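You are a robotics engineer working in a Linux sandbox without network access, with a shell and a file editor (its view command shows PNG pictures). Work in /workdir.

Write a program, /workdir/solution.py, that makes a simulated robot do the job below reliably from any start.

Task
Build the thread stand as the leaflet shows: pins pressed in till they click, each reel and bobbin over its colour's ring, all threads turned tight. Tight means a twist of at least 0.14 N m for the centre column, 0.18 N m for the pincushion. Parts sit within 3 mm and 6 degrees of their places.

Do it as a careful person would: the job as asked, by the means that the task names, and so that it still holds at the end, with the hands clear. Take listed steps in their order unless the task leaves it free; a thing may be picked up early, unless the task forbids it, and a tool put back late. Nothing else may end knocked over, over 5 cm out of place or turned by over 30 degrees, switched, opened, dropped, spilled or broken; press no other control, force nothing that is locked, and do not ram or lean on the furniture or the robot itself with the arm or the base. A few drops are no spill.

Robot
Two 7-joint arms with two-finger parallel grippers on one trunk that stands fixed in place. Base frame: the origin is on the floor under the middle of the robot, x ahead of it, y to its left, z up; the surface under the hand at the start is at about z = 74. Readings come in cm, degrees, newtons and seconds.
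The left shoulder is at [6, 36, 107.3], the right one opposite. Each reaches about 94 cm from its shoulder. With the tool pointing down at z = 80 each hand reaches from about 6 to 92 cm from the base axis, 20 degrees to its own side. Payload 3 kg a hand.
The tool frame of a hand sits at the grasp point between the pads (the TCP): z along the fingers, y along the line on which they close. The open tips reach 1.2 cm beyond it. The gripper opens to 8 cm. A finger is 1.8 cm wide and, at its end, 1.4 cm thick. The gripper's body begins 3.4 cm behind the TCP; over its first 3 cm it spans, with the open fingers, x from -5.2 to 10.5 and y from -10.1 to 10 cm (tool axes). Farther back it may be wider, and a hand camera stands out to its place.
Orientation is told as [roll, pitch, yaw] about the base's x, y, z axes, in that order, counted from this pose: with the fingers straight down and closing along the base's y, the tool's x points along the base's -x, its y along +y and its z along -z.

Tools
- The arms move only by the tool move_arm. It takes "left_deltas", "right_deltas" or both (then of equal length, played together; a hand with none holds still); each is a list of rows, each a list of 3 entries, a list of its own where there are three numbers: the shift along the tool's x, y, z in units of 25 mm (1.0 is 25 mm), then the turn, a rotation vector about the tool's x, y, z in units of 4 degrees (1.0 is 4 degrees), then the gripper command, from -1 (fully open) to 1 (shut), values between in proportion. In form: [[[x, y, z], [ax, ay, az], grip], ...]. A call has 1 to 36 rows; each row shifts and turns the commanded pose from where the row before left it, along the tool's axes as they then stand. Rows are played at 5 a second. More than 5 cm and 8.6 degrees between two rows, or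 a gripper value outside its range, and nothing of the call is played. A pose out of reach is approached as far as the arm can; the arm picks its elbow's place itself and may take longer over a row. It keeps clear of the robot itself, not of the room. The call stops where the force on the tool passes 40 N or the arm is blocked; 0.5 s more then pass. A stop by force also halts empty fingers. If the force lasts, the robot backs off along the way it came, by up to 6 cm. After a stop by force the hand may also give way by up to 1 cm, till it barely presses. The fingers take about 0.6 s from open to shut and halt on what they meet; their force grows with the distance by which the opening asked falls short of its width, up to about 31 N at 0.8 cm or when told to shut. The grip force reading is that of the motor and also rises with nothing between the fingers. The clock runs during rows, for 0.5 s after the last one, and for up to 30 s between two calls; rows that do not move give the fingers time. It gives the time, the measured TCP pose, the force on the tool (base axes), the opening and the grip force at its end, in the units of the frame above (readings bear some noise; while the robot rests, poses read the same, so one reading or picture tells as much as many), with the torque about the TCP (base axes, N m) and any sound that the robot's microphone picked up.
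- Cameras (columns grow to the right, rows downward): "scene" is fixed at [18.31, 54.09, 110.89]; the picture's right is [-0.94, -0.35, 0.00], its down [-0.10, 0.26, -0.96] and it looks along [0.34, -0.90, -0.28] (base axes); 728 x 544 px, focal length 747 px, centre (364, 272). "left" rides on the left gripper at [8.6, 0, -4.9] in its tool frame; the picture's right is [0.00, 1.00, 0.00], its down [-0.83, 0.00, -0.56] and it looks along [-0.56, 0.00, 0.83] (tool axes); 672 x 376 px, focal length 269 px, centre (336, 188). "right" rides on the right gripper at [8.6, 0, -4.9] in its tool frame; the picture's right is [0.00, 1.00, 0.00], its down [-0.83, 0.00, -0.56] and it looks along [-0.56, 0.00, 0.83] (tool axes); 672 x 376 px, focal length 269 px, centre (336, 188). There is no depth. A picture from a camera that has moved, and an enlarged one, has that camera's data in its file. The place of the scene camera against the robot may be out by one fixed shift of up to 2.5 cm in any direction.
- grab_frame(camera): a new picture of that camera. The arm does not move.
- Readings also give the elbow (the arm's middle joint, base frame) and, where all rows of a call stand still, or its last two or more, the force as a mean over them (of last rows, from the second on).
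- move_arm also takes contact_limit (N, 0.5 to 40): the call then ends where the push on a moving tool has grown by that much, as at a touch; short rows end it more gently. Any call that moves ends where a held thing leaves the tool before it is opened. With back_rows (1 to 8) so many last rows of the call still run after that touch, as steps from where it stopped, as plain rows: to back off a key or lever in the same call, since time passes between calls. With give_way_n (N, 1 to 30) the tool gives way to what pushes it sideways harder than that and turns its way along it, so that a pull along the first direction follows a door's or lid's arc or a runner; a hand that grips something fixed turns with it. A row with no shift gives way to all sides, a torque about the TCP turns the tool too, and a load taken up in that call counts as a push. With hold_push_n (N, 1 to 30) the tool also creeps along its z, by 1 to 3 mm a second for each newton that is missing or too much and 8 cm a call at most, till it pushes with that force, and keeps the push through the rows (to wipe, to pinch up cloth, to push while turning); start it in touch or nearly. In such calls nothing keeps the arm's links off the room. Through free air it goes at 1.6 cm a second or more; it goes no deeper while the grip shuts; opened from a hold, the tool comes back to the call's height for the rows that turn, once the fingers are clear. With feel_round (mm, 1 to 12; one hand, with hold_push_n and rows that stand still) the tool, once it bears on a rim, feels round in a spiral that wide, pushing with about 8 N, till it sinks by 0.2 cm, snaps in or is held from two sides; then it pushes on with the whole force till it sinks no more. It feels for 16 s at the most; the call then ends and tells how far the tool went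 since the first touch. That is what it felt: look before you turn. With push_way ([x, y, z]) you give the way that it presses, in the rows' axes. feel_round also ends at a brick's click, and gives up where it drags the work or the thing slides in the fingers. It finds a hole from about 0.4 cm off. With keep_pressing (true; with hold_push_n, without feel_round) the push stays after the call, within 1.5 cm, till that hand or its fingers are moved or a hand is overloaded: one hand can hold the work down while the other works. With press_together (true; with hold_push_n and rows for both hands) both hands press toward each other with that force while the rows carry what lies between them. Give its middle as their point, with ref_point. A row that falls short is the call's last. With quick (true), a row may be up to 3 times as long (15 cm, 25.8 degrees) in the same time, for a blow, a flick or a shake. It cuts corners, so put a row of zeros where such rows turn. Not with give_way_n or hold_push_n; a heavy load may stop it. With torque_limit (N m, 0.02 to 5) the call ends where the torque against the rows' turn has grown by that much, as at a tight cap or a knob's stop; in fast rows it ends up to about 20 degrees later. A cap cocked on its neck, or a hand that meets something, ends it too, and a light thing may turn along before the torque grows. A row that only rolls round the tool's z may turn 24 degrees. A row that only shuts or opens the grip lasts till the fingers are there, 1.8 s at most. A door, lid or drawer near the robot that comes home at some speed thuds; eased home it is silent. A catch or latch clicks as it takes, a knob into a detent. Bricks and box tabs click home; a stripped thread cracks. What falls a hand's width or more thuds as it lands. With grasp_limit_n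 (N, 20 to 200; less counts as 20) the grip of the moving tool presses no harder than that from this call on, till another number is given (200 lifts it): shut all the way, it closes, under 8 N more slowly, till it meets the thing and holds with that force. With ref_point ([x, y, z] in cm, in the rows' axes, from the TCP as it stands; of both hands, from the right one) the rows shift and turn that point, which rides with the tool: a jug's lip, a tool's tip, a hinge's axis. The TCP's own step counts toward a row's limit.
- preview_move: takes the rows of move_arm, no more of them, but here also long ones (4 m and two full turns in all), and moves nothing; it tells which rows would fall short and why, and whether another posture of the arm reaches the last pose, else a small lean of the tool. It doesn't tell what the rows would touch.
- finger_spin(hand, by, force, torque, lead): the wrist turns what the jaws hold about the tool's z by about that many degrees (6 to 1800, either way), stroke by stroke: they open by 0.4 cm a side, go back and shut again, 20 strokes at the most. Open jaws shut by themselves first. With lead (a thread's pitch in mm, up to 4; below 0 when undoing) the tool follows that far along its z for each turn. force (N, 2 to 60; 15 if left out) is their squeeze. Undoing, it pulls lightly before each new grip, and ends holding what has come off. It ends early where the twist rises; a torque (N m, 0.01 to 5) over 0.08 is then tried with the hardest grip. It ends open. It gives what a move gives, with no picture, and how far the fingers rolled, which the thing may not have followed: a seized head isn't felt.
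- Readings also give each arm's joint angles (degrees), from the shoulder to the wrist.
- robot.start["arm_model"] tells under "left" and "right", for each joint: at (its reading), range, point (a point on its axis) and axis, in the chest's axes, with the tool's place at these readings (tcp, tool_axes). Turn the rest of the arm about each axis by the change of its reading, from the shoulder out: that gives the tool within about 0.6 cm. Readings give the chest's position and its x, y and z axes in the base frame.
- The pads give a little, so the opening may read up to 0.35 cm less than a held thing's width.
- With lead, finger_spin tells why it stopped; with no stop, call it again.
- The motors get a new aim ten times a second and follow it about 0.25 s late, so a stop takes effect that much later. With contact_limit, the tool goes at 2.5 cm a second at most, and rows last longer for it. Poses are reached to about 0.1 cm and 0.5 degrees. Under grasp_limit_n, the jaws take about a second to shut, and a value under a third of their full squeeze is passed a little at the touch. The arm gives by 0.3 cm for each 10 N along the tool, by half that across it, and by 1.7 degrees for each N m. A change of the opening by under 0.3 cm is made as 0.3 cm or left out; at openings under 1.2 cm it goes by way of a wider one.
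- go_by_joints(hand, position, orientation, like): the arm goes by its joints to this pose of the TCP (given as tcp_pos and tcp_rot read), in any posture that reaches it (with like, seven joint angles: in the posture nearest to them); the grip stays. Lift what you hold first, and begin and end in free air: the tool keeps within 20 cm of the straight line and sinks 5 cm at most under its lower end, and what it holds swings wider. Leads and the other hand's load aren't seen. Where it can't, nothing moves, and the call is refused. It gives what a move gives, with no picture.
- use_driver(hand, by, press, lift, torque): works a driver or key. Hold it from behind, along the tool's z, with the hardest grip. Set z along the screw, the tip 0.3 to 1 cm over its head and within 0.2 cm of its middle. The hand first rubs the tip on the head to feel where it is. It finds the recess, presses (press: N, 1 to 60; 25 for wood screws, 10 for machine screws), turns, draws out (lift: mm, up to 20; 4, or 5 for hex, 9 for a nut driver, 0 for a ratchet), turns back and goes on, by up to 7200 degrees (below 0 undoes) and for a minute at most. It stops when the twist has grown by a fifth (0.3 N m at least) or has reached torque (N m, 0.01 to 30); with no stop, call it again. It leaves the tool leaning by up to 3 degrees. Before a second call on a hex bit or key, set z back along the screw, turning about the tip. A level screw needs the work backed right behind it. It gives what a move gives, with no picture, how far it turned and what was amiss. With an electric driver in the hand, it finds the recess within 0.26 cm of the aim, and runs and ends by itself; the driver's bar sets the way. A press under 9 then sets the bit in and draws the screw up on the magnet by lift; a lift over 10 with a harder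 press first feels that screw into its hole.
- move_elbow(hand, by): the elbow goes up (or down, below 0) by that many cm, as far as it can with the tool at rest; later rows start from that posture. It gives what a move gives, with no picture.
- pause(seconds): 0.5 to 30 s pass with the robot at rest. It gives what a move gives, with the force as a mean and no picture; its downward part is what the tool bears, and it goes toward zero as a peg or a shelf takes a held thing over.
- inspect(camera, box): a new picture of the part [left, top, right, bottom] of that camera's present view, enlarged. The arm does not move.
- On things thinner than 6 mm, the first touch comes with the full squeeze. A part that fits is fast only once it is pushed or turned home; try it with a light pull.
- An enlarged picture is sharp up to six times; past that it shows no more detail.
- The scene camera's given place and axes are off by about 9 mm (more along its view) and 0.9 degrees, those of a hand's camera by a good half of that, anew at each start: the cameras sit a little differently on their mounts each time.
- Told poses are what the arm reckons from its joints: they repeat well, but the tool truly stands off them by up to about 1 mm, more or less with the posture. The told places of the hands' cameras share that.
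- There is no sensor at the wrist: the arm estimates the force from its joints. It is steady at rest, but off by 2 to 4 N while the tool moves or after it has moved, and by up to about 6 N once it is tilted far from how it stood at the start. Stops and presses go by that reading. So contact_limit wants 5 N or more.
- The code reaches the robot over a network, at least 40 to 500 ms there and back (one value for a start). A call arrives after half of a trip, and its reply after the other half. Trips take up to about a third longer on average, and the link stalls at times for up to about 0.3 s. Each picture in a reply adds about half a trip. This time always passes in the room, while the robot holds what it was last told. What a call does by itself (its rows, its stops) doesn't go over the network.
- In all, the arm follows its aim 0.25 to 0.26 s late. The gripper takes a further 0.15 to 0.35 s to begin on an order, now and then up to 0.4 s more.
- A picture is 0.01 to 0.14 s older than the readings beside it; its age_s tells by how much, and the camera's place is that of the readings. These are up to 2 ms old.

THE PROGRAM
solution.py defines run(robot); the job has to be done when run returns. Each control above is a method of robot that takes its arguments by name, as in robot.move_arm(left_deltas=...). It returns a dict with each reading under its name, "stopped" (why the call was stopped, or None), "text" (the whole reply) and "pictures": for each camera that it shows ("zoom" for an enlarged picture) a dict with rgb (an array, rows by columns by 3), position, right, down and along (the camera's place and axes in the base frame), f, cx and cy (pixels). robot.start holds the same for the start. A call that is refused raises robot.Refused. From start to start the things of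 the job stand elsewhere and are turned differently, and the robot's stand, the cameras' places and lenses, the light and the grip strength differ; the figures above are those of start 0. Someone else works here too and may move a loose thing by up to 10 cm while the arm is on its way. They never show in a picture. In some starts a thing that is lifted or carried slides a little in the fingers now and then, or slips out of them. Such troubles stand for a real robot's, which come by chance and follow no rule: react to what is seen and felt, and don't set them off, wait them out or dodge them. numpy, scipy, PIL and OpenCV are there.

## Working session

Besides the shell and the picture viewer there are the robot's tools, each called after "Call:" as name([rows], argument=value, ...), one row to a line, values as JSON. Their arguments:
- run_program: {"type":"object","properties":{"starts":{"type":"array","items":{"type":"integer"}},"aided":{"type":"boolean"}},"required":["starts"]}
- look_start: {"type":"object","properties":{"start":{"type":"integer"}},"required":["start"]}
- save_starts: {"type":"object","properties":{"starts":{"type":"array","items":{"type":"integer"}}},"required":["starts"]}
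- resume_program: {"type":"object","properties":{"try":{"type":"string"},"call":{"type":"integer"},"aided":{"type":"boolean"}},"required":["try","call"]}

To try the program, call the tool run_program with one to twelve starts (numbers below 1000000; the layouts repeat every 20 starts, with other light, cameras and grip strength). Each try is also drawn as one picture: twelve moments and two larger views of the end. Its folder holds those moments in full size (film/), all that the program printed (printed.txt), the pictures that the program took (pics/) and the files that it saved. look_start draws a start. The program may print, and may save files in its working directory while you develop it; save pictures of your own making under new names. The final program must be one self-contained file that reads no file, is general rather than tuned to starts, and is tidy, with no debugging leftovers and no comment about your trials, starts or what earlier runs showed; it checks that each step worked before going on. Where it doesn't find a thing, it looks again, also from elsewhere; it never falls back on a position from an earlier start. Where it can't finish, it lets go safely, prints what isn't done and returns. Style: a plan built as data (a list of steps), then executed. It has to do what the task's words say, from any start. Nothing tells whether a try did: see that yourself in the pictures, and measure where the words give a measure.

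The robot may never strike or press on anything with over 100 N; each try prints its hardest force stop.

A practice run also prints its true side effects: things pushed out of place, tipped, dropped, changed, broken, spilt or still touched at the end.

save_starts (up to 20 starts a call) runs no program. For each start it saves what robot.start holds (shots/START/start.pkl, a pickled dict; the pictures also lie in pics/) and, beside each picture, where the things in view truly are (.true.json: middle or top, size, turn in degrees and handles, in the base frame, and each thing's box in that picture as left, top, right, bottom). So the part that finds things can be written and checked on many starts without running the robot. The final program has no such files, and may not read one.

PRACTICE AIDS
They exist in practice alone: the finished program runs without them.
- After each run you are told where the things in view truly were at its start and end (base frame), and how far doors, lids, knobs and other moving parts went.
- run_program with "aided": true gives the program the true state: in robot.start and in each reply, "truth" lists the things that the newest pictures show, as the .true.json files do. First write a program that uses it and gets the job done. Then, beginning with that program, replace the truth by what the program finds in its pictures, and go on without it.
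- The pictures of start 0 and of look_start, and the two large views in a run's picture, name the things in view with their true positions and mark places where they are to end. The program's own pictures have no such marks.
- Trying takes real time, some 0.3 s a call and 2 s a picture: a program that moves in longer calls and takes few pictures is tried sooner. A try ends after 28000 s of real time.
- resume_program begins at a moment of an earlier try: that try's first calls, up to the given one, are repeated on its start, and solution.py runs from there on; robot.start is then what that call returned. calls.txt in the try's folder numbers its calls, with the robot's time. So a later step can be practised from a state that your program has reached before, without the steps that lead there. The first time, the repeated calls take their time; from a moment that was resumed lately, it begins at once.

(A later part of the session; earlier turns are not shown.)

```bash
            raise Trouble(f"not in the expected place: {', '.join(names)}")

    def use(self, arm):
        """Makes this arm the working one, with the other out of its way."""
        for other in self.arms:
            if other is not arm and apart(other.pose, other.home)[0] > 5:
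                other.travel(other.home, self.bench.cloud())
        self.arm = arm

    # ------------------------------------------------------------ handling

    def pick(self, name, grip, tool):
        arm, bench = self.arm, self.bench
        expected = bench[name]
        arm.travel(tool.raised(HOVER), bench.cloud(), grip.opening)
        picture = self.look()
        bench.riders.pop(name, None)
        self.catch_up([name] if not bench.refit(name, [picture]) else bench.missing(picture), picture)
        part = bench[name]
        tool = part.pose @ expected.pose.inverse() @ tool
        if apart(part.pose, expected.pose)[1] > 12 or hand_room(tool[None], grip.opening, bench.cloud(name))[0] < 0.1:
            raise Trouble(f"the {name} lies otherwise than the grip was planned for")
        arm.glide(tool.raised(HOVER))
        arm.glide(tool, contact_limit=10)
        if apart(arm.pose, tool)[0] > 0.4:
            self.planner.shunned.append(tool)
            raise Trouble(f"the fingers don't get down to the {name}")
        arm.grip(0)
        if not grip.widths[0] < arm.width < grip.widths[1]:
            arm.grip(grip.opening)
            self.planner.shunned.append(tool)
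            raise Trouble(f"the fingers missed the {name}")
        held = arm.pose.inverse() @ part.pose
        arm.load = part.posed(held.shifted((0, (tool.inverse() @ part.pose).origin[1] - held.origin[1], 0)))
        bench.forget(name)

    def tool_for(self, pose):
        """The tool pose, turned as little as can be, that brings the load's foot and axis to this pose."""
        held = self.arm.pose @ self.arm.load.pose
        rotation = spin(unit(np.cross(held.axis, pose.axis)) * angle_between(held.axis, pose.axis))
        return self.arm.pose.turned(rotation, held.origin).shifted(pose.origin - held.origin)

    def measure_load(self, picture):
        """Corrects the load's pose in the fingers, where it may have slid or swung."""
        arm = self.arm
        tool, held = arm.pose, arm.load.posed(arm.pose @ arm.load.pose)
        steady = fit(held, [picture], ways((0.2, 0.2, 0.003), (0.05, 0.3, 0.02), tool.frame), (0.3, 0.15, 0.08, 0.05))
        slips = lattice(spread(-0.9, 0.9, 0.3), spread(-0.3, 1.5, 0.3), spread(-20, 20, 4))
        poses = tool @ Pose(np.insert(slips[:, :2], 1, 0, 1), turn("y", slips[:, 2])) @ arm.load.pose
        slid, score = search(held, poses, [picture], 0.3, ways((0.3, 0.2, 0.3), (0.3, 4, 0.3), tool.frame), 2)
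        steady_score = merit(judge(steady, [picture]))
        if max(score, steady_score) > GONE:
            arm.load = held.posed(tool.inverse() @ (slid if score > steady_score + 0.03 else steady).pose)

    def line_up(self, goal):
        """Brings the load just over its goal, seeing both in one picture; gives the goal as it is seen now."""
        arm, bench = self.arm, self.bench
        on_base = bench["base"].pose.inverse() @ goal.pose
        mounted = (np.abs(on_base.origin[:2]) < (9.5, 6.6)).all()
        for _ in range(4):
            mouth = goal.pose.raised(goal.lead)
            picture = self.look(np.vstack([arm.pose.at(arm.load.skin), mouth.at(circle(3, 0, 8))]))
            self.measure_load(picture)
            if mounted:
                if not bench.track_stand(picture):
                    raise Trouble("the base is not where it was")
                goal = goal._replace(pose=bench["base"].pose @ on_base)
            tool = self.tool_for(goal.pose.raised(goal.lead + 0.5))
            shift, angle = length((tool.origin - arm.pose.origin) * LEVEL), apart(tool, arm.pose)[1]
            if shift < 0.35 and angle < 3:
                break
            arm.glide(self.tool_for(goal.pose.raised(goal.lead + 1.2)))
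        arm.settle(tool)
        return goal

    def above(self, goal):
        """How far the load's foot is above its goal."""
        return (self.arm.pose @ self.arm.load.pose).height - goal.pose.height

    def lower(self, goal, gap):
        """Lowers the load straight down until it touches something or is that gap above its goal."""
        self.arm.glide(self.arm.aim.raised(gap - self.above(goal)), 0.2, contact_limit=7)

    def engage(self, goal, gap):
        """Gets the load onto its pin or into its hole; gives the goal as it was last seen."""
        arm = self.arm
        for attempt in range(4):
            goal = self.line_up(goal)
            self.lower(goal, gap)
            if attempt and self.above(goal) > goal.lead - 0.3:
                arm.rest(4, hold_push_n=8, feel_round=4)
            if self.above(goal) < max(goal.lead - 0.3, gap + 0.15):
                return goal
            arm.glide(arm.aim.raised(goal.lead + 1.4 - self.above(goal)))
        raise Trouble(f"the {arm.load.name} doesn't go in")

    def let_go(self, grip):
        arm = self.arm
        load, arm.load = arm.load, None
        self.bench.put(load.posed(arm.pose @ load.pose))
        arm.grip(grip.opening)

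    def carry(self, goal, place, gap):
        """Takes the load to just over its goal."""
        self.arm.travel(place.raised(goal.lead + 1.2 - gap), self.bench.cloud())

    def set_down(self, step, goal, transfer):
        """Puts the load down on the way, to take it anew."""
        self.carry(goal, transfer.place, transfer.gap)
        if standing(goal.pose):
            self.engage(goal, transfer.gap - 0.1)
        else:
            self.arm.glide(transfer.place, 0.2, contact_limit=7)
        self.let_go(step.grip)
        if standing(goal.pose):
            self.bench.put(self.bench[step.part].posed(goal.pose))

    # ------------------------------------------------------------ finishing

    def rest(self, step, goal, gap):
        for _ in range(2):
            if self.above(goal) > gap + 0.25:
                self.lower(goal, gap)
        self.let_go(step.grip)

    def click(self, step, goal, gap):
        for force in (20, 26, 32):
            reply = self.arm.rest(8, hold_push_n=force)
            if "snap" in reply["text"]:
                break
        self.let_go(step.grip)

    def screw(self, step, goal, gap):
        arm = self.arm
        load, arm.load = arm.load, None
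        self.bench.put(load.posed(goal.pose))
        for _ in range(5):
            reply = arm.call("finger_spin", hand=arm.side, by=720, force=20, torque=step.torque, lead=THREAD_PITCH)
            arm.opening = arm.width
            if reply["stopped"]:
                break
        arm.grip(step.grip.opening)

    def seat(self, step):
        gaps = {"rest": (0.1, 0.5, 0.9), "click": (0,), "screw": (0,)}[step.finish]
        return Goal(self.bench["base"].pose @ Pose((*step.place, step.height)), step.entry - step.height, gaps)

    def is_seated(self, step):
        """Whether a picture from above the hand's last place shows the part on its seat."""
        arm, bench = self.arm, self.bench
        goal = self.seat(step)
        bench.put(bench[step.part].posed(goal.pose))
        arm.glide(arm.aim.raised(3.5), 1)
        picture = self.look(np.vstack([bench[step.part].skin, goal.pose.at(circle(3, 0, 8))]))
        bench.track_stand(picture)
        part = bench[step.part].posed(self.seat(step).pose)
        seen = fit(part, [picture], ways((0.02, 0.02, 0.3)), (0.3, 0.15, 0.06))
        return merit(judge(seen, [picture])) > 0.3 and length(seen.centre - part.centre) < 0.3

    def attempt(self, step):
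        """Moves the part to its seat, or one stop nearer to it; tells whether it is seated."""
        bench = self.bench
        if bench[step.part].pose is None:
            self.find(step.part, self.arm.pose.origin)
        part, goal = bench[step.part], self.seat(step)
        steepest = {"rest": 72, "click": 12, "screw": 0}[step.finish]
        transfer = self.planner.transfer(part, step.grip, goal, steepest)
        direct = transfer is not None
        if not direct:
            goal, transfer = self.planner.relay(part, step.grip, goal, steepest)
        self.use(transfer.arm)
        if not self.arm.calibrated:
            self.calibrate_camera()
        self.pick(step.part, step.grip, transfer.pick)
        if not direct:
            self.set_down(step, goal, transfer)
            return False
        self.carry(goal, transfer.place, transfer.gap)
        goal = self.engage(goal, transfer.gap)
        getattr(self, step.finish)(step, goal, transfer.gap)
        if not self.is_seated(step):
            print("NOT SEATED")
        bench.mount(step.part, "base", Pose((*step.place, step.height)))
        if step.finish != "rest":
            bench.fixed.add(step.part)
        return True

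    def carry_out(self, step):
        for _ in range(ATTEMPTS):
            try:
                if self.attempt(step):
                    return
            except Trouble as trouble:
                print(f"{step.part}: {trouble}")
                if self.arm.load:
                    raise
        raise Trouble(f"the {step.part} could not be fitted")


def run(robot):
    job = Job(robot)
    for arm in job.arms:
        arm.glide(arm.aim.raised(max(0, 106 - arm.aim.height)), 3)
    job.use(job.arms[0])
    job.survey()
    for step in PLAN:
        job.carry_out(step)
    job.arm.travel(job.arm.home, job.bench.cloud())
E
./build.sh; cat > dev/t15.py <<'E'
from common import *
class R: pass
def world(f):
    D=pickle.load(open(f,'rb')); r=R(); r.start=D['start']; job=Job(r); b=job.bench
    W={n:Pose(o,fr) for n,o,fr in pickle.load(open(f.replace('data.pkl','world.pkl'),'rb'))}
    if 'start30' in f: W['centre column']=W['centre column']@Pose((0,0,8.5),turn('x',180))
    for n in ('base','rack','leaflet'): b.put(b[n].posed(W[n]))
    b.put(b['next job'].posed(W['rack']))
    for s,h in zip([s for s in PLAN if s.shape is PIN],RACK_HOLES): b.mount(s.part,'rack',Pose((*h,0.5)))
    for s in PLAN:
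        if s.part in W: b.put(b[s.part].posed(W[s.part]))
    return job,D
def tilt(t): return np.degrees(np.arctan2(t.frame[2,0],-t.frame[2,2]))
if __name__=='__main__':
  files=sorted(glob.glob('/workdir/runs/0*/data.pkl'))
  if len(sys.argv)>1: files=[f for f in files if any(f'start{a}/' in f for a in sys.argv[1:])]
  for f in files:
    job,D=world(f); b=job.bench; t0=time.time(); msg=f[18:25]
    a=job.arms[0]; j=a.posture(a.pose)[0]; assert np.abs(j-D['start']['right_joint angles']).max()<6,(j,D['start']['right_joint angles'])
    for a in job.arms: a.aim=a.home
    for s in PLAN:
        msg+=' | '+s.part[:1]+s.part.split()[-1][:2]
        try:
          for k in range(4):
            part,goal=b[s.part],job.seat(s); st={"rest":72,"click":12,"screw":0}[s.finish]
            tr=job.planner.transfer(part,s.grip,goal,st); direct=tr is not None
            if not direct: goal,tr=job.planner.relay(part,s.grip,goal,st)
            a=tr.arm; a.route(tr.pick.raised(HOVER),b.cloud(),s.grip.opening); a.aim=tr.pick; a.opening=s.grip.opening
            a.load=part.posed(tr.pick.inverse()@part.pose); b.forget(s.part)
            up,ac,dn=a.route(tr.place.raised(goal.lead+1.2-tr.gap),b.cloud(),a.opening); top=max((ac@a.load.pose).height)-74
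            a.load=None; a.aim=tr.place; b.put(part.posed(goal.pose))
            if tr.cost>3 or not direct or a.side=='left' or abs(tilt(tr.pick))>1: msg+=f" {'L' if a.side=='left' else ''}{'' if direct else 'R' if standing(goal.pose) else 'Y'}{tilt(tr.pick):.0f}/{tilt(tr.place):.0f}{'g%.1f'%tr.gap if tr.gap>.1 else ''}c{tr.cost:.1f}"
            if direct: break
        except Trouble as e: msg+=f' FAIL {e}'; job.arms[0].load=job.arms[1].load=None
        b.mount(s.part,'base',Pose((*s.place,s.height)))
    import re
    print(re.sub(r' \| [a-z]{3}(?= \||$)','',msg),round(time.time()-t0),flush=True)
E
cd dev; export OMP_NUM_THREADS=1 OPENBLAS_NUM_THREADS=1; (python3 t15.py 20 21 22 23 24 25 26 27 28 29 > /tmp/o1 2>&1 &  python3 t15.py 30 31 32 33 34 35 36 37 38 39 > /tmp/o2 2>&1; wait); cat /tmp/o1 /tmp/o2
```

```text
start20 | cco FAIL no grip on the centre column leads to its place | pri 12/12c3.8 | pri 12/12c2.8 | pri 12/12c2.7 | pri 12/12c2.7 | gre 32/32c4.6 | bre 12/12c3.5 | yre 22/22c3.7 | rre 22/22c3.8 | gbo 22/22g0.9c5.9 | bbo L-12/-12g0.9c7.2 | ybo 22/22g0.9c4.9 | rbo -12/-12g0.9c4.5 | tth R-22/-22c3.8 L-22/-22g0.9c10.5 | bdi -12/-12c3.7 | ppi R22/22c7.0 L0/-0c6.4 40
start21 | cco R45/-45c3.3 | bre 12/12c3.3 | yre -0/-0c3.3 | rre 41/41c4.4 | gbo 12/12g0.9c4.2 | bbo 0/-0g0.9c3.8 | ybo 12/12g0.9c4.0 | rbo 12/12g0.9c4.2 | tth 41/41c4.6 | ppi -0/-0c3.2 27
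start22 | cco R45/-45c3.8 0/-0c3.5 | pri 12/12c3.7 | pri 12/12c2.8 | pri 12/12c2.6 | pri 12/12c2.8 | gre 32/32c5.0 | bre -12/-12c3.3 | yre 22/22c3.7 | rre 12/12c3.5 | gbo 12/12g0.9c4.8 | bbo 22/22g0.9c5.7 | ybo -0/-0g0.9c3.8 | rbo 12/12g0.9c4.6 | tth L32/32g0.9c9.6 | bdi 0/-0c3.5 | ppi R22/22c3.2 0/-0c4.5 40
start23 | cco R45/-45c3.7 | gre 22/22c3.5 | bre 0/-0c3.6 | yre -0/-0c3.1 | rre 12/12c3.0 | gbo 12/12g0.9c4.9 | bbo -0/-0g0.9c4.2 | ybo -0/-0g0.9c3.7 | rbo 12/12g0.9c4.0 | tth 41/41c4.9 | bdi 0/-0c3.0 | ppi R12/12c2.6 -0/-0c4.3 29
start24 | cco FAIL no grip on the centre column leads to its place | gre 0/-0c3.2 | bre 12/12c3.6 | yre 12/12c3.0 | rre 0/-0c3.1 | gbo 12/12g0.9c4.7 | bbo 12/12g0.9c4.4 | ybo 12/12g0.9c4.3 | rbo 12/12g0.9c4.1 | tth L41/41c8.1 | ppi 0/-0c4.0 28
start25 | cco LR45/-45c6.6 -0/-0c3.2 | pri 12/12c2.5 | pri 12/12c2.7 | pri 12/12c2.9 | pri -12/-12c2.3 | gre 12/12c3.6 | bre 0/-0c3.5 | yre 32/32c3.8 | rre 12/12c3.1 | gbo 22/22g0.9c4.6 | bbo FAIL no grip on the blue bobbin leads to its place | ybo 12/12g0.9c4.1 | rbo 12/12g0.9c4.6 | tth -22/-22g0.9c6.0 | bdi 12/12c3.5 | ppi -0/-0c3.5 50
start26 | cco FAIL no grip on the centre column leads to its place | gre 0/-0c3.3 | bre 12/12c3.2 | yre 0/-0c3.1 | rre 12/12c3.1 | gbo 12/12g0.9c5.5 | bbo 12/12g0.9c4.1 | ybo 32/32g0.9c6.0 | rbo -0/-0g0.9c3.8 | tth 41/41g0.9c7.2 | ppi R22/22c2.7 -0/-0c4.2 44
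start27 | cco R45/-45c3.8 | gre -0/-0c3.0 | bre 22/22c4.0 | yre 0/-0c3.3 | rre 12/12c3.3 | gbo 12/12g0.9c4.2 | bbo 12/12g0.9c4.1 | ybo 12/12g0.9c4.1 | rbo 22/22g0.9c5.0 | tth 32/32g0.9c6.7 | bdi -0/-0c3.3 | ppi R22/22c2.8 -0/-0c4.5 43
start28 | cco R45/-45c3.2 | gre 0/-0c3.3 | yre 12/12c3.4 | gbo 12/12g0.9c4.1 | bbo 12/12g0.9c4.2 | ybo 12/12g0.9c4.7 | rbo 12/12g0.9c4.0 | tth R12/12c2.7 L45/45c9.8 | ppi R22/22c2.8 -0/-0c5.0 49
start29 | cco FAIL no grip on the centre column leads to its place | pri -12/-12c3.2 | pri 12/12c2.7 | pri 12/12c2.5 | pri 12/12c2.6 | gre 22/22c4.0 | bre 12/12c3.4 | yre 12/12c3.2 | rre 22/22c3.4 | gbo 12/12g0.9c4.7 | bbo 22/22g0.9c5.2 | ybo 12/12g0.9c4.2 | rbo 12/12g0.9c4.3 | tth R22/22c4.0 FAIL the left arm finds no clear way | bdi 0/-0c3.4 | ppi L-0/-0c6.2 50
start30 | cco R45/-45c3.6 -0/-0c3.8 | pri -12/-12c2.9 | pri 12/12c2.5 | pri 12/12c2.5 | gre 22/22c3.9 | bre 12/12c3.6 | yre 12/12c3.4 | rre 22/22c3.4 | gbo 12/12g0.9c4.3 | bbo 0/-0g0.9c3.7 | ybo -0/-0g0.9c4.9 | rbo -0/-0g0.9c4.0 | tth R0/-0c3.3 32/32g0.9c10.1 | bdi 0/-0c3.1 | ppi R22/22c3.1 L0/-0c6.7 37
start31 | cco R-25/65c5.1 | pri -12/-12c2.5 | pri 12/12c2.3 | gre 12/12c4.4 | bre -0/-0c3.1 | yre 12/12c3.2 | rre 12/12c3.2 | gbo 22/22g0.9c4.7 | bbo -0/-0g0.9c3.7 | ybo 0/-0g0.9c3.9 | rbo 0/-0g0.9c3.5 | tth 41/41g0.9c6.4 | ppi R-22/-22c2.7 0/-0c3.7 30
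start32 | cco R45/-45c3.2 | gre -0/-0c3.2 | bre -0/-0c3.2 | rre 12/12c3.1 | gbo 12/12g0.9c4.1 | bbo 12/12g0.9c4.9 | ybo -0/-0g0.9c3.3 | rbo 0/-0g0.9c3.8 | tth 41/41c4.8 | ppi R12/12c2.7 -0/-0c3.7 33
Traceback (most recent call last):
  File "/workdir/dev/t15.py", line 19, in <module>
    a=job.arms[0]; j=a.posture(a.pose)[0]; assert np.abs(j-D['start']['right_joint angles']).max()<6,(j,D['start']['right_joint angles'])
                                                  ^^^^^^^^^^^^^^^^^^^^^^^^^^^^^^^^^^^^^^^^^^^^^^^^^^
AssertionError: (array([-1.26915191e+01, -5.61107655e+01, -0.00000000e+00,  1.62131553e+02,
        1.04281664e-15,  7.39792121e+01, -1.26915191e+01]), [4.6, -57.9, -14.7, 161.8, -12.8, 75.6, -0.1])
```

```bash
cd /workdir && ls -la . src dev && wc -l src/*.py && cat build.sh && cat src/10_shapes.py
```

```text
.:
total 48
drwxr-xr-x  9 agent agent 4096 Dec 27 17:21 .
drwxr-xr-x 22 root  root  4096 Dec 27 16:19 ..
-rwxr-xr-x  1 agent agent   56 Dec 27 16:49 build.sh
drwxr-xr-x  3 agent agent 4096 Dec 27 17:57 dev
-rw-r--r--  1 agent agent  877 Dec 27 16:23 montage.py
drwxr-xr-x  2 agent agent 4096 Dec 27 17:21 old
drwxr-xr-x  2 agent agent 4096 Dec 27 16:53 pics
drwxr-xr-x 31 agent agent 4096 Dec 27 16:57 runs
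drwxr-xr-x 22 agent agent 4096 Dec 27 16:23 shots
-rw-r--r--  1 agent agent 1319 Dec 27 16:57 solution.py
drwxr-xr-x  2 agent agent 4096 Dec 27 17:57 src
drwxr-xr-x  3 agent agent 4096 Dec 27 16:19 start0

dev:
total 184
drwxr-xr-x 3 agent agent  4096 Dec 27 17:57 .
drwxr-xr-x 9 agent agent  4096 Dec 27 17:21 ..
drwxr-xr-x 2 agent agent  4096 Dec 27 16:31 __pycache__
-rw-r--r-- 1 agent agent  2782 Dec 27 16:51 cal009.pkl
-rw-r--r-- 1 agent agent  2099 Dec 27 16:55 collector.py
-rw-r--r-- 1 agent agent  2029 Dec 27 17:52 common.py
-rw-r--r-- 1 agent agent  3278 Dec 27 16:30 lib0.py
-rw-r--r-- 1 agent agent  1784 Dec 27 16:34 m1.py
-rw-r--r-- 1 agent agent   239 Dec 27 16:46 m2.py
-rw-r--r-- 1 agent agent  1419 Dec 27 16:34 meas.py
-rw-r--r-- 1 agent agent  1077 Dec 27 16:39 mos.py
-rw-r--r-- 1 agent agent 75102 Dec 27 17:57 sol.py
-rw-r--r-- 1 agent agent  1010 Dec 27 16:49 t1.py
-rw-r--r-- 1 agent agent   885 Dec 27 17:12 t10.py
-rw-r--r-- 1 agent agent   744 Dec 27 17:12 t11.py
-rw-r--r-- 1 agent agent   643 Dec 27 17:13 t12.py
-rw-r--r-- 1 agent agent  1493 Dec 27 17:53 t13.py
-rw-r--r-- 1 agent agent   456 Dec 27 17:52 t14.py
-rw-r--r-- 1 agent agent  2413 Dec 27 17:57 t15.py
-rw-r--r-- 1 agent agent  1165 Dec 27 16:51 t2.py
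-rw-r--r-- 1 agent agent   878 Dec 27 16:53 t3.py
-rw-r--r-- 1 agent agent  1043 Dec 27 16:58 t4.py
-rw-r--r-- 1 agent agent  2037 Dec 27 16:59 t5.py
-rw-r--r-- 1 agent agent   319 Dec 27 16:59 t6.py
-rw-r--r-- 1 agent agent  1591 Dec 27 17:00 t7.py
-rw-r--r-- 1 agent agent  1296 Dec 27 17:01 t8.py
-rw-r--r-- 1 agent agent  2737 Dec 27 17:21 t9.py
-rw-r--r-- 1 agent agent   240 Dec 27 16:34 x004.npy

src:
total 92
drwxr-xr-x 2 agent agent  4096 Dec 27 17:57 .
drwxr-xr-x 9 agent agent  4096 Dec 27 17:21 ..
-rw-r--r-- 1 agent agent 15825 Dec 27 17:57 10_shapes.py
-rw-r--r-- 1 agent agent 14756 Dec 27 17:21 20_vision.py
-rw-r--r-- 1 agent agent 12438 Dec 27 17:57 30_arm.py
-rw-r--r-- 1 agent agent  8478 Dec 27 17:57 40_bench.py
-rw-r--r-- 1 agent agent  7467 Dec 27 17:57 50_planner.py
-rw-r--r-- 1 agent agent 16138 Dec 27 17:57 60_job.py
  351 src/10_shapes.py
  265 src/20_vision.py
  225 src/30_arm.py
  158 src/40_bench.py
  120 src/50_planner.py
  328 src/60_job.py
 1447 total
#!/bin/bash
cd /workdir; cat src/[0-9]*.py > dev/sol.py
"""Builds the thread stand: column, pins, reels, bobbins, thimble, dish and pincushion.

Lengths are in cm and angles in degrees. Every part is found by fitting its known shape to the
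pictures of a hand camera, which is first calibrated on the rings of the stand's base. Grips and
paths are planned against what was found. PLAN, near the end, lists the leaflet's steps.
"""
from collections import namedtuple
from dataclasses import dataclass, replace

import cv2
import numpy as np
from scipy.ndimage import map_coordinates
from scipy.optimize import least_squares
from scipy.spatial import Delaunay, cKDTree
from scipy.spatial.transform import Rotation

TABLE = 74.0
UP = np.array([0.0, 0.0, 1.0])
LEVEL = np.array([1.0, 1.0, 0.0])


class Trouble(Exception):
    """Something did not work out as planned; it may be worth another try."""


class Slipped(Trouble):
    """The named part is no longer between the fingers."""


# ---------------------------------------------------------------- geometry

def length(vector):
    return np.linalg.norm(vector, axis=-1)


def unit(vector):
    return vector / (length(vector)[..., None] + 1e-12)


def dot(first, second):
    return (first * second).sum(-1)


def spin(rotation_vector):
    return Rotation.from_rotvec(np.radians(rotation_vector)).as_matrix()


def spin_of(rotation):
    return np.degrees(Rotation.from_matrix(np.array(rotation)).as_rotvec())


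def turn(axis, degrees):
    """The rotation (or a stack of them) about the x, y or z axis."""
    return spin(np.asarray(degrees, float)[..., None] * np.eye(3)["xyz".index(axis)])


def angle_between(first, second):
    return np.degrees(np.arccos(np.clip(dot(unit(first), unit(second)), -1, 1)))


def angle_about(axis, first, second):
    return np.degrees(np.arctan2(dot(axis, np.cross(first, second)), dot(first, second)))


def bearing(vector):
    return np.degrees(np.arctan2(vector[..., 1], vector[..., 0]))


def wrapped(degrees, middle=0):
    return (degrees - middle + 180) % 360 - 180 + middle


def ramp(value, low, high):
    return np.clip((value - low) / (high - low), 0, 1)


def spread(low, high, spacing):
    return np.linspace(low, high, int(np.ceil((high - low) / spacing)) + 1)


def lattice(*axes):
    return np.stack(np.meshgrid(*axes, indexing="ij"), -1).reshape(-1, len(axes))


def circle(radius, height, count):
    angles = (np.arange(count) + 0.5) * 2 * np.pi / count
    return np.stack([radius * np.cos(angles), radius * np.sin(angles), np.full(count, float(height))], 1)


def box_skin(box, spacing):
    """Points on the sides and the top of a box, given as its ranges in x, y and z."""
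    points = lattice(*(spread(low, high, spacing) for low, high in box))
    low, high = np.array(box).T
    return points[np.isclose(points, high).any(1) | np.isclose(points[:, :2], low[:2]).any(1)]


class Pose:
    """A place with an orientation, or a whole array of them."""

    def __init__(self, origin=(0, 0, 0), frame=np.eye(3)):
        origin, frame = np.asarray(origin, float), np.asarray(frame, float)
        count = np.broadcast_shapes(origin.shape[:-1], frame.shape[:-2])
        self.origin, self.frame = np.broadcast_to(origin, count + (3,)), np.broadcast_to(frame, count + (3, 3))
        self.axis, self.height = self.frame[..., 2], self.origin[..., 2]

    def __len__(self):
        return len(self.origin)

    def __getitem__(self, index):
        return Pose(self.origin[index], self.frame[index])

    def __matmul__(self, other):
        return Pose(self.at(other.origin), self.frame @ other.frame)

    def at(self, local):
        return self.origin + np.einsum("...ij,...j->...i", self.frame, local)

    def inverse(self):
        back = self.frame.swapaxes(-1, -2)
        return Pose(-np.einsum("...ij,...j->...i", back, self.origin), back)

    def shifted(self, by):
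        return Pose(self.origin + by, self.frame)

    def raised(self, by):
        return self.shifted(np.asarray(by)[..., None] * UP)

    def turned(self, rotation, about):
        return Pose(about, rotation) @ self.shifted(-about)


def joined(poses):
    poses = list(poses)
    return Pose(np.concatenate([pose.origin.reshape(-1, 3) for pose in poses]),
                np.concatenate([pose.frame.reshape(-1, 3, 3) for pose in poses]))


# ---------------------------------------------------------------- shapes

# What a camera sees of a shape: points on its edges, and spots on faces of a known colour.
Marks = namedtuple("Marks", "points tangents weights spots colours")


class Solid:
    """A shape that is known by points on its surface, about that spacing apart."""

    def __init__(self, skin, spacing):
        self.skin, self.spacing = skin, spacing
        self.middle = (skin.min(0) + skin.max(0)) / 2
        self.size = length(skin - self.middle).max()


class Turned(Solid):
    """A solid of revolution about z, standing on z = 0.

    The outline runs up the outside as (radius, height, whether the face that follows has the colour).
    """

    def __init__(self, colour, outline):
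        self.colour, self.corners, self.painted = colour, np.array(outline, float)[:, :2], np.array(outline)[:, 2] > 0
        self.radius, self.height = self.corners.max(0)
        sides = np.roll(self.corners, -1, 0) - self.corners
        self.normals = unit(sides[:, ::-1] * [1, -1])
        section = np.zeros((int(self.height * 50) + 4, int(self.radius * 50) + 4), np.uint8)
        cv2.fillPoly(section, [np.round(self.corners * 50 + [0, 1]).astype(np.int32)], 1)
        self.section, self.known = cv2.erode(section, np.ones((3, 3), np.uint8)), {}
        skin = np.vstack([circle(r, z, 4 * int(r * 3) + 4) for start, side in zip(self.corners, sides)
                          for r, z in start + np.outer(spread(0, length(side), 0.5), unit(side))])
        super().__init__(skin[np.unique(np.round(skin / 0.25), axis=0, return_index=True)[1]], 0.55)
        self.middle = self.height / 2 * UP

    def hides(self, points, eye):
        """Whether the solid itself stands between its points and the eye."""
        rays = points[:, None] + unit(eye - points)[:, None] * np.arange(0.08, 2 * self.size, 0.06)[:, None]
        rows = np.clip(np.round(rays[..., 2] * 50 + 1), 0, len(self.section) - 1)
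        columns = np.clip(np.round(length(rays[..., :2]) * 50), 0, self.section.shape[1] - 1)
        return self.section[rows.astype(int), columns.astype(int)].any(1)

    def facing(self, face, points, eye):
        return dot(self.normals[face, 0] * unit(points * LEVEL) + self.normals[face, 1] * UP, unit(eye - points))

    def edges(self, eye, spacing):
        """Rims and side lines as seen from an eye in the x-z plane, each as points, tangents and weights."""
        for face, (start, end) in enumerate(zip(self.corners, np.roll(self.corners, -1, 0))):
            if start[0] > 0:
                rim = circle(*start, int(2 * np.pi * start[0] / spacing) + 6)
                before, after = self.facing(face - 1, rim, eye) > 0, self.facing(face, rim, eye) > 0
                crease = 0.4 * (self.normals[face - 1] @ self.normals[face] < 0.75)
                inner = 1.0 if self.painted[face - 1] != self.painted[face] else crease
                yield rim, unit(np.cross(UP, rim)), np.where(before != after, 1.0, (before & after) * inner)
            outward, upward = self.normals[face]
            grazing = (start[0] * outward - upward * (eye[2] - start[1])) / (outward * eye[0] + 1e-9)
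            count = int(length(end - start) / spacing + 0.5)
            if abs(grazing) < 1 and start[0] + end[0] > 0 and count:
                stations = start + np.outer((np.arange(count) + 0.5) / count, end - start)
                for sign in (1, -1):
                    plane = np.array([[grazing, sign * np.sqrt(1 - grazing ** 2), 0], UP])
                    yield stations @ plane, np.tile(unit((end - start) @ plane), (count, 1)), np.ones(count)

    def spots(self, eye):
        """A dozen points, spread evenly over what the eye sees of the coloured faces."""
        places, areas = [np.zeros((0, 3))], [np.zeros(0)]
        for face in np.flatnonzero(self.painted):
            start, end = self.corners[face], self.corners[(face + 1) % len(self.corners)]
            count = int(length(end - start) / 0.6) + 1
            for station in start + np.outer((np.arange(count) + 0.5) / count, end - start):
                places.append(circle(*station, 23))
                cosine = self.facing(face, places[-1], eye)
                areas.append(station[0] * length(end - start) / count * cosine * (cosine > 0.3))
        places = np.vstack(places)
        total = np.cumsum(np.concatenate(areas) * ~self.hides(places, eye))
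        return places[np.searchsorted(total, (np.arange(12) + 0.5) / 12 * total[-1])] if total.any() else places[:0]

    def marks_from(self, eye, spacing):
        points, tangents, weights = map(np.concatenate, zip(*self.edges(eye, spacing)))
        keep = np.flatnonzero(weights)
        keep, spots = keep[~self.hides(points[keep], eye)], self.spots(eye)
        return Marks(points[keep], tangents[keep], weights[keep], spots, np.full(len(spots), self.colour, object))

    def marks(self, pose, eye, spacing):
        """The marks that the eye sees at this pose, in the pose's own axes."""
        eye = pose.inverse().at(eye)
        back = turn("z", -bearing(eye))
        marks = self.marks_from(back @ eye, spacing)
        return marks._replace(points=marks.points @ back, tangents=marks.tangents @ back, spots=marks.spots @ back)

    def grouped_marks(self, poses, eye):
        """For many poses: (indices, frames, marks) for each group that is seen from about the same side."""
        eyes = poses.inverse().at(eye) - self.middle
        frames = poses.frame @ turn("z", bearing(eyes))
        codes = (np.minimum(angle_between(eyes, UP), 179) // 7.5
                 + 100 * np.round(2 * np.log2(np.maximum(length(eyes), 2 * self.size)))).astype(int)
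        for code in np.unique(codes):
            if code not in self.known:
                offset = turn("y", (code % 100 + 0.5) * 7.5) @ UP * 2 ** (code // 100 / 2)
                self.known[code] = self.marks_from(self.middle + offset, max(0.2, 0.18 * np.sqrt(self.radius * self.size)))
            members = np.flatnonzero(codes == code)
            yield members, frames[members], self.known[code]


class Board(Solid):
    """A shape that is found by the flat pattern on its face."""

    def __init__(self, strokes, spots, skin, spacing):
        super().__init__(skin, spacing)
        points = np.vstack([stroke[1:-1] for stroke in strokes])
        tangents = np.vstack([unit(stroke[2:] - stroke[:-2]) for stroke in strokes])
        places, colours = zip(*spots)
        self.pattern = Marks(points, tangents, np.ones(len(points)), np.array(places, float), np.array(colours, object))

    def marks(self, pose, eye, spacing):
        return self.pattern

    def grouped_marks(self, poses, eye):
        yield np.arange(len(poses)), poses.frame, self.pattern


def line(start, end, spacing):
    return np.linspace(start, end, int(length(np.subtract(end, start)) / spacing) + 3)


def loop(centre, radius, count):
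    return (np.array(centre) + circle(radius, 0, count))[np.arange(-1, count + 1) % count]


def reel_shape(colour):
    return Turned(colour, [(0.43, 0, 0), (0.87, 0, 1), (1.36, 0, 0), (1.6, 0, 0), (1.6, 0.3, 0), (1.54, 0.3, 1),
                           (1.54, 3.9, 0), (1.6, 3.9, 0), (1.6, 4.2, 0), (1.36, 4.2, 1), (0.87, 4.2, 0), (0.43, 4.2, 0)])


def bobbin_shape(colour):
    return Turned(colour, [(0.41, 0, 0), (0.57, 0, 1), (0.9, 0, 0), (1.05, 0, 0), (1.05, 0.08, 0), (0.98, 0.08, 1),
                           (0.98, 1.1, 0), (1.05, 1.1, 0), (1.05, 1.18, 0), (0.9, 1.18, 1), (0.57, 1.18, 0), (0.41, 1.18, 0)])


COLUMN = Turned("wood", [(0, 1, 0), (0.45, 1, 0), (0.45, 0, 1), (1.6, 0, 1), (1.6, 0.8, 1), (1.2, 1.5, 1), (1.2, 7, 1),
                         (1.6, 7.7, 1), (1.6, 8.5, 1), (0.38, 8.5, 0), (0.38, 10, 0), (0.3, 10.2, 0), (0, 10.2, 0)])
PIN = Turned(None, [(0, 0, 0), (0.15, 0, 0), (0.25, 0.2, 0), (0.25, 1.1, 0), (0.8, 1.1, 0), (0.8, 1.3, 0),
                    (0.25, 1.3, 0), (0.25, 7.3, 0), (0.12, 7.65, 0), (0, 7.65, 0)])
THIMBLE = Turned("brass", [(0, 2, 0), (0.6, 1.8, 0), (0.76, 0, 1), (0.9, 0, 1), (0.9, 0.2, 1), (0.72, 1.85, 1),
                           (0.5, 2.2, 1), (0, 2.2, 0)])
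DISH = Turned("walnut", [(0.45, 0, 1), (4.4, 0, 1), (4.8, 0.45, 1), (4.8, 1.8, 1), (4.4, 1.8, 1), (4.4, 0.8, 1),
                         (4.0, 0.45, 1), (0.45, 0.45, 0)])
CUSHION = Turned("pink", [(0, 1, 0), (0.45, 1, 0), (0.45, 0, 0), (1.38, 0, 0), (1.38, 1.7, 0), (2.1, 2.2, 0), (2.1, 3.2, 0),
                          (1.85, 3.2, 1), (2.05, 3.8, 1), (1.8, 4.45, 1), (1.35, 4.8, 1), (0.7, 5.05, 1), (0, 5.1, 0)])
STUD = Turned(None, [(0, 0, 0), (0.38, 0, 0), (0.38, 1.2, 0), (0.3, 1.4, 0), (0, 1.4, 0)])
PEG = Turned("wood", [(0, 0, 1), (0.58, 0, 1), (0.58, 1.1, 1), (0.4, 1.5, 1), (0, 1.5, 0)])

# Places on the base and on the pin rack, in their own frames, whose origins lie on the table.
DECK = 2.2
RINGS = {"green": (6.2, -3.6), "blue": (6.2, 3.6), "yellow": (-6.2, 3.6), "red": (-6.2, -3.6)}
CENTRE, PEG_PLACE = (0, 0), (0, -4.7)
RACK_TOP = 1.6
RACK_HOLES = [(0, y) for y in (-7.5, -2.5, 2.5, 7.5)]
PIN_FOOT = 1.1


def base_shape():
    strokes = [loop((*place, DECK), radius, count) for place in RINGS.values() for radius, count in ((2.15, 41), (1.19, 23))]
    spots = [(spot + (*place, 0), colour) for colour, place in RINGS.items() for spot in circle(1.7, DECK, 4)]
    skin = box_skin(((-9.5, 9.5), (-6.6, 6.6), (0, DECK)), 0.8)
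    return Board(strokes, spots, skin[length(np.maximum(np.abs(skin[:, :2]) - [7.3, 4.4], 0)) < 2.5], 0.8)


def rack_shape():
    strokes = [loop((*hole, RACK_TOP + 0.2), 0.8, 11) for hole in RACK_HOLES]
    strokes += [line((x, -9.4, RACK_TOP), (x, 9.4, RACK_TOP), 0.8) for x in (-1.5, 1.5)]
    strokes += [line((-1.4, y, RACK_TOP), (1.4, y, RACK_TOP), 0.4) for y in (-9.5, 9.5)]
    spots = [((x, y, RACK_TOP), "wood") for x in (-0.9, 0.9) for y in (-9, -5, 0, 5, 9)]
    return Board(strokes, spots, box_skin(((-1.5, 1.5), (-9.5, 9.5), (0, RACK_TOP)), 0.8), 0.8)


def leaflet_shape():
    """The leaning leaflet; its origin is under the middle of its lower edge, and x points behind it."""
    def at(across, up):
        return np.array([up * np.sin(np.radians(30)), across, up * np.cos(np.radians(30))])

    strokes = [line(at(-20.5, up), at(20.5, up), 1.2) for up in (0.8, 1.6, 10.3, 19)]
    strokes += [line(at(across, 1.6), at(across, 20), 0.8) for across in (-21, -20, 0, 20, 21)]
    strokes += [line(at(across, 2.5), at(across, 8.2), 0.5) for across in (-14.8, -5)]
    spots = [(at(across, up), "paper") for across in (-18, -2, 2, 18) for up in (2.5, 7)]
    spots += [(at(across, 5.3), "walnut") for across in (-14, -13, -7, -6)]
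    return Board(strokes, spots, np.array([at(*place) for place in lattice(spread(-21, 21, 1), spread(0, 30.5, 1))]), 1)


BASE, RACK, LEAFLET = base_shape(), rack_shape(), leaflet_shape()

# The next job on the bench begins beyond the rack's left end: flat things first, then tall ones.
NEXT_JOB = Solid(np.vstack([box_skin(((-18, 6), (17.5, 28), (0, 2.6)), 1.5), box_skin(((-18, 8), (28, 45), (0, 16)), 1.5),
                            box_skin(((24, 40), (18, 45), (0, 27)), 1.5)]), 1.5)


@dataclass(frozen=True, eq=False)
class Thing:
    """A shape at a pose; the pose is None while the thing's whereabouts are unknown."""
    name: str
    shape: Solid
    pose: Pose = None

    @property
    def centre(self):
        return self.pose.at(self.shape.middle)

    @property
    def skin(self):
        return self.pose.at(self.shape.skin)

    def posed(self, pose):
        return replace(self, pose=pose)
```

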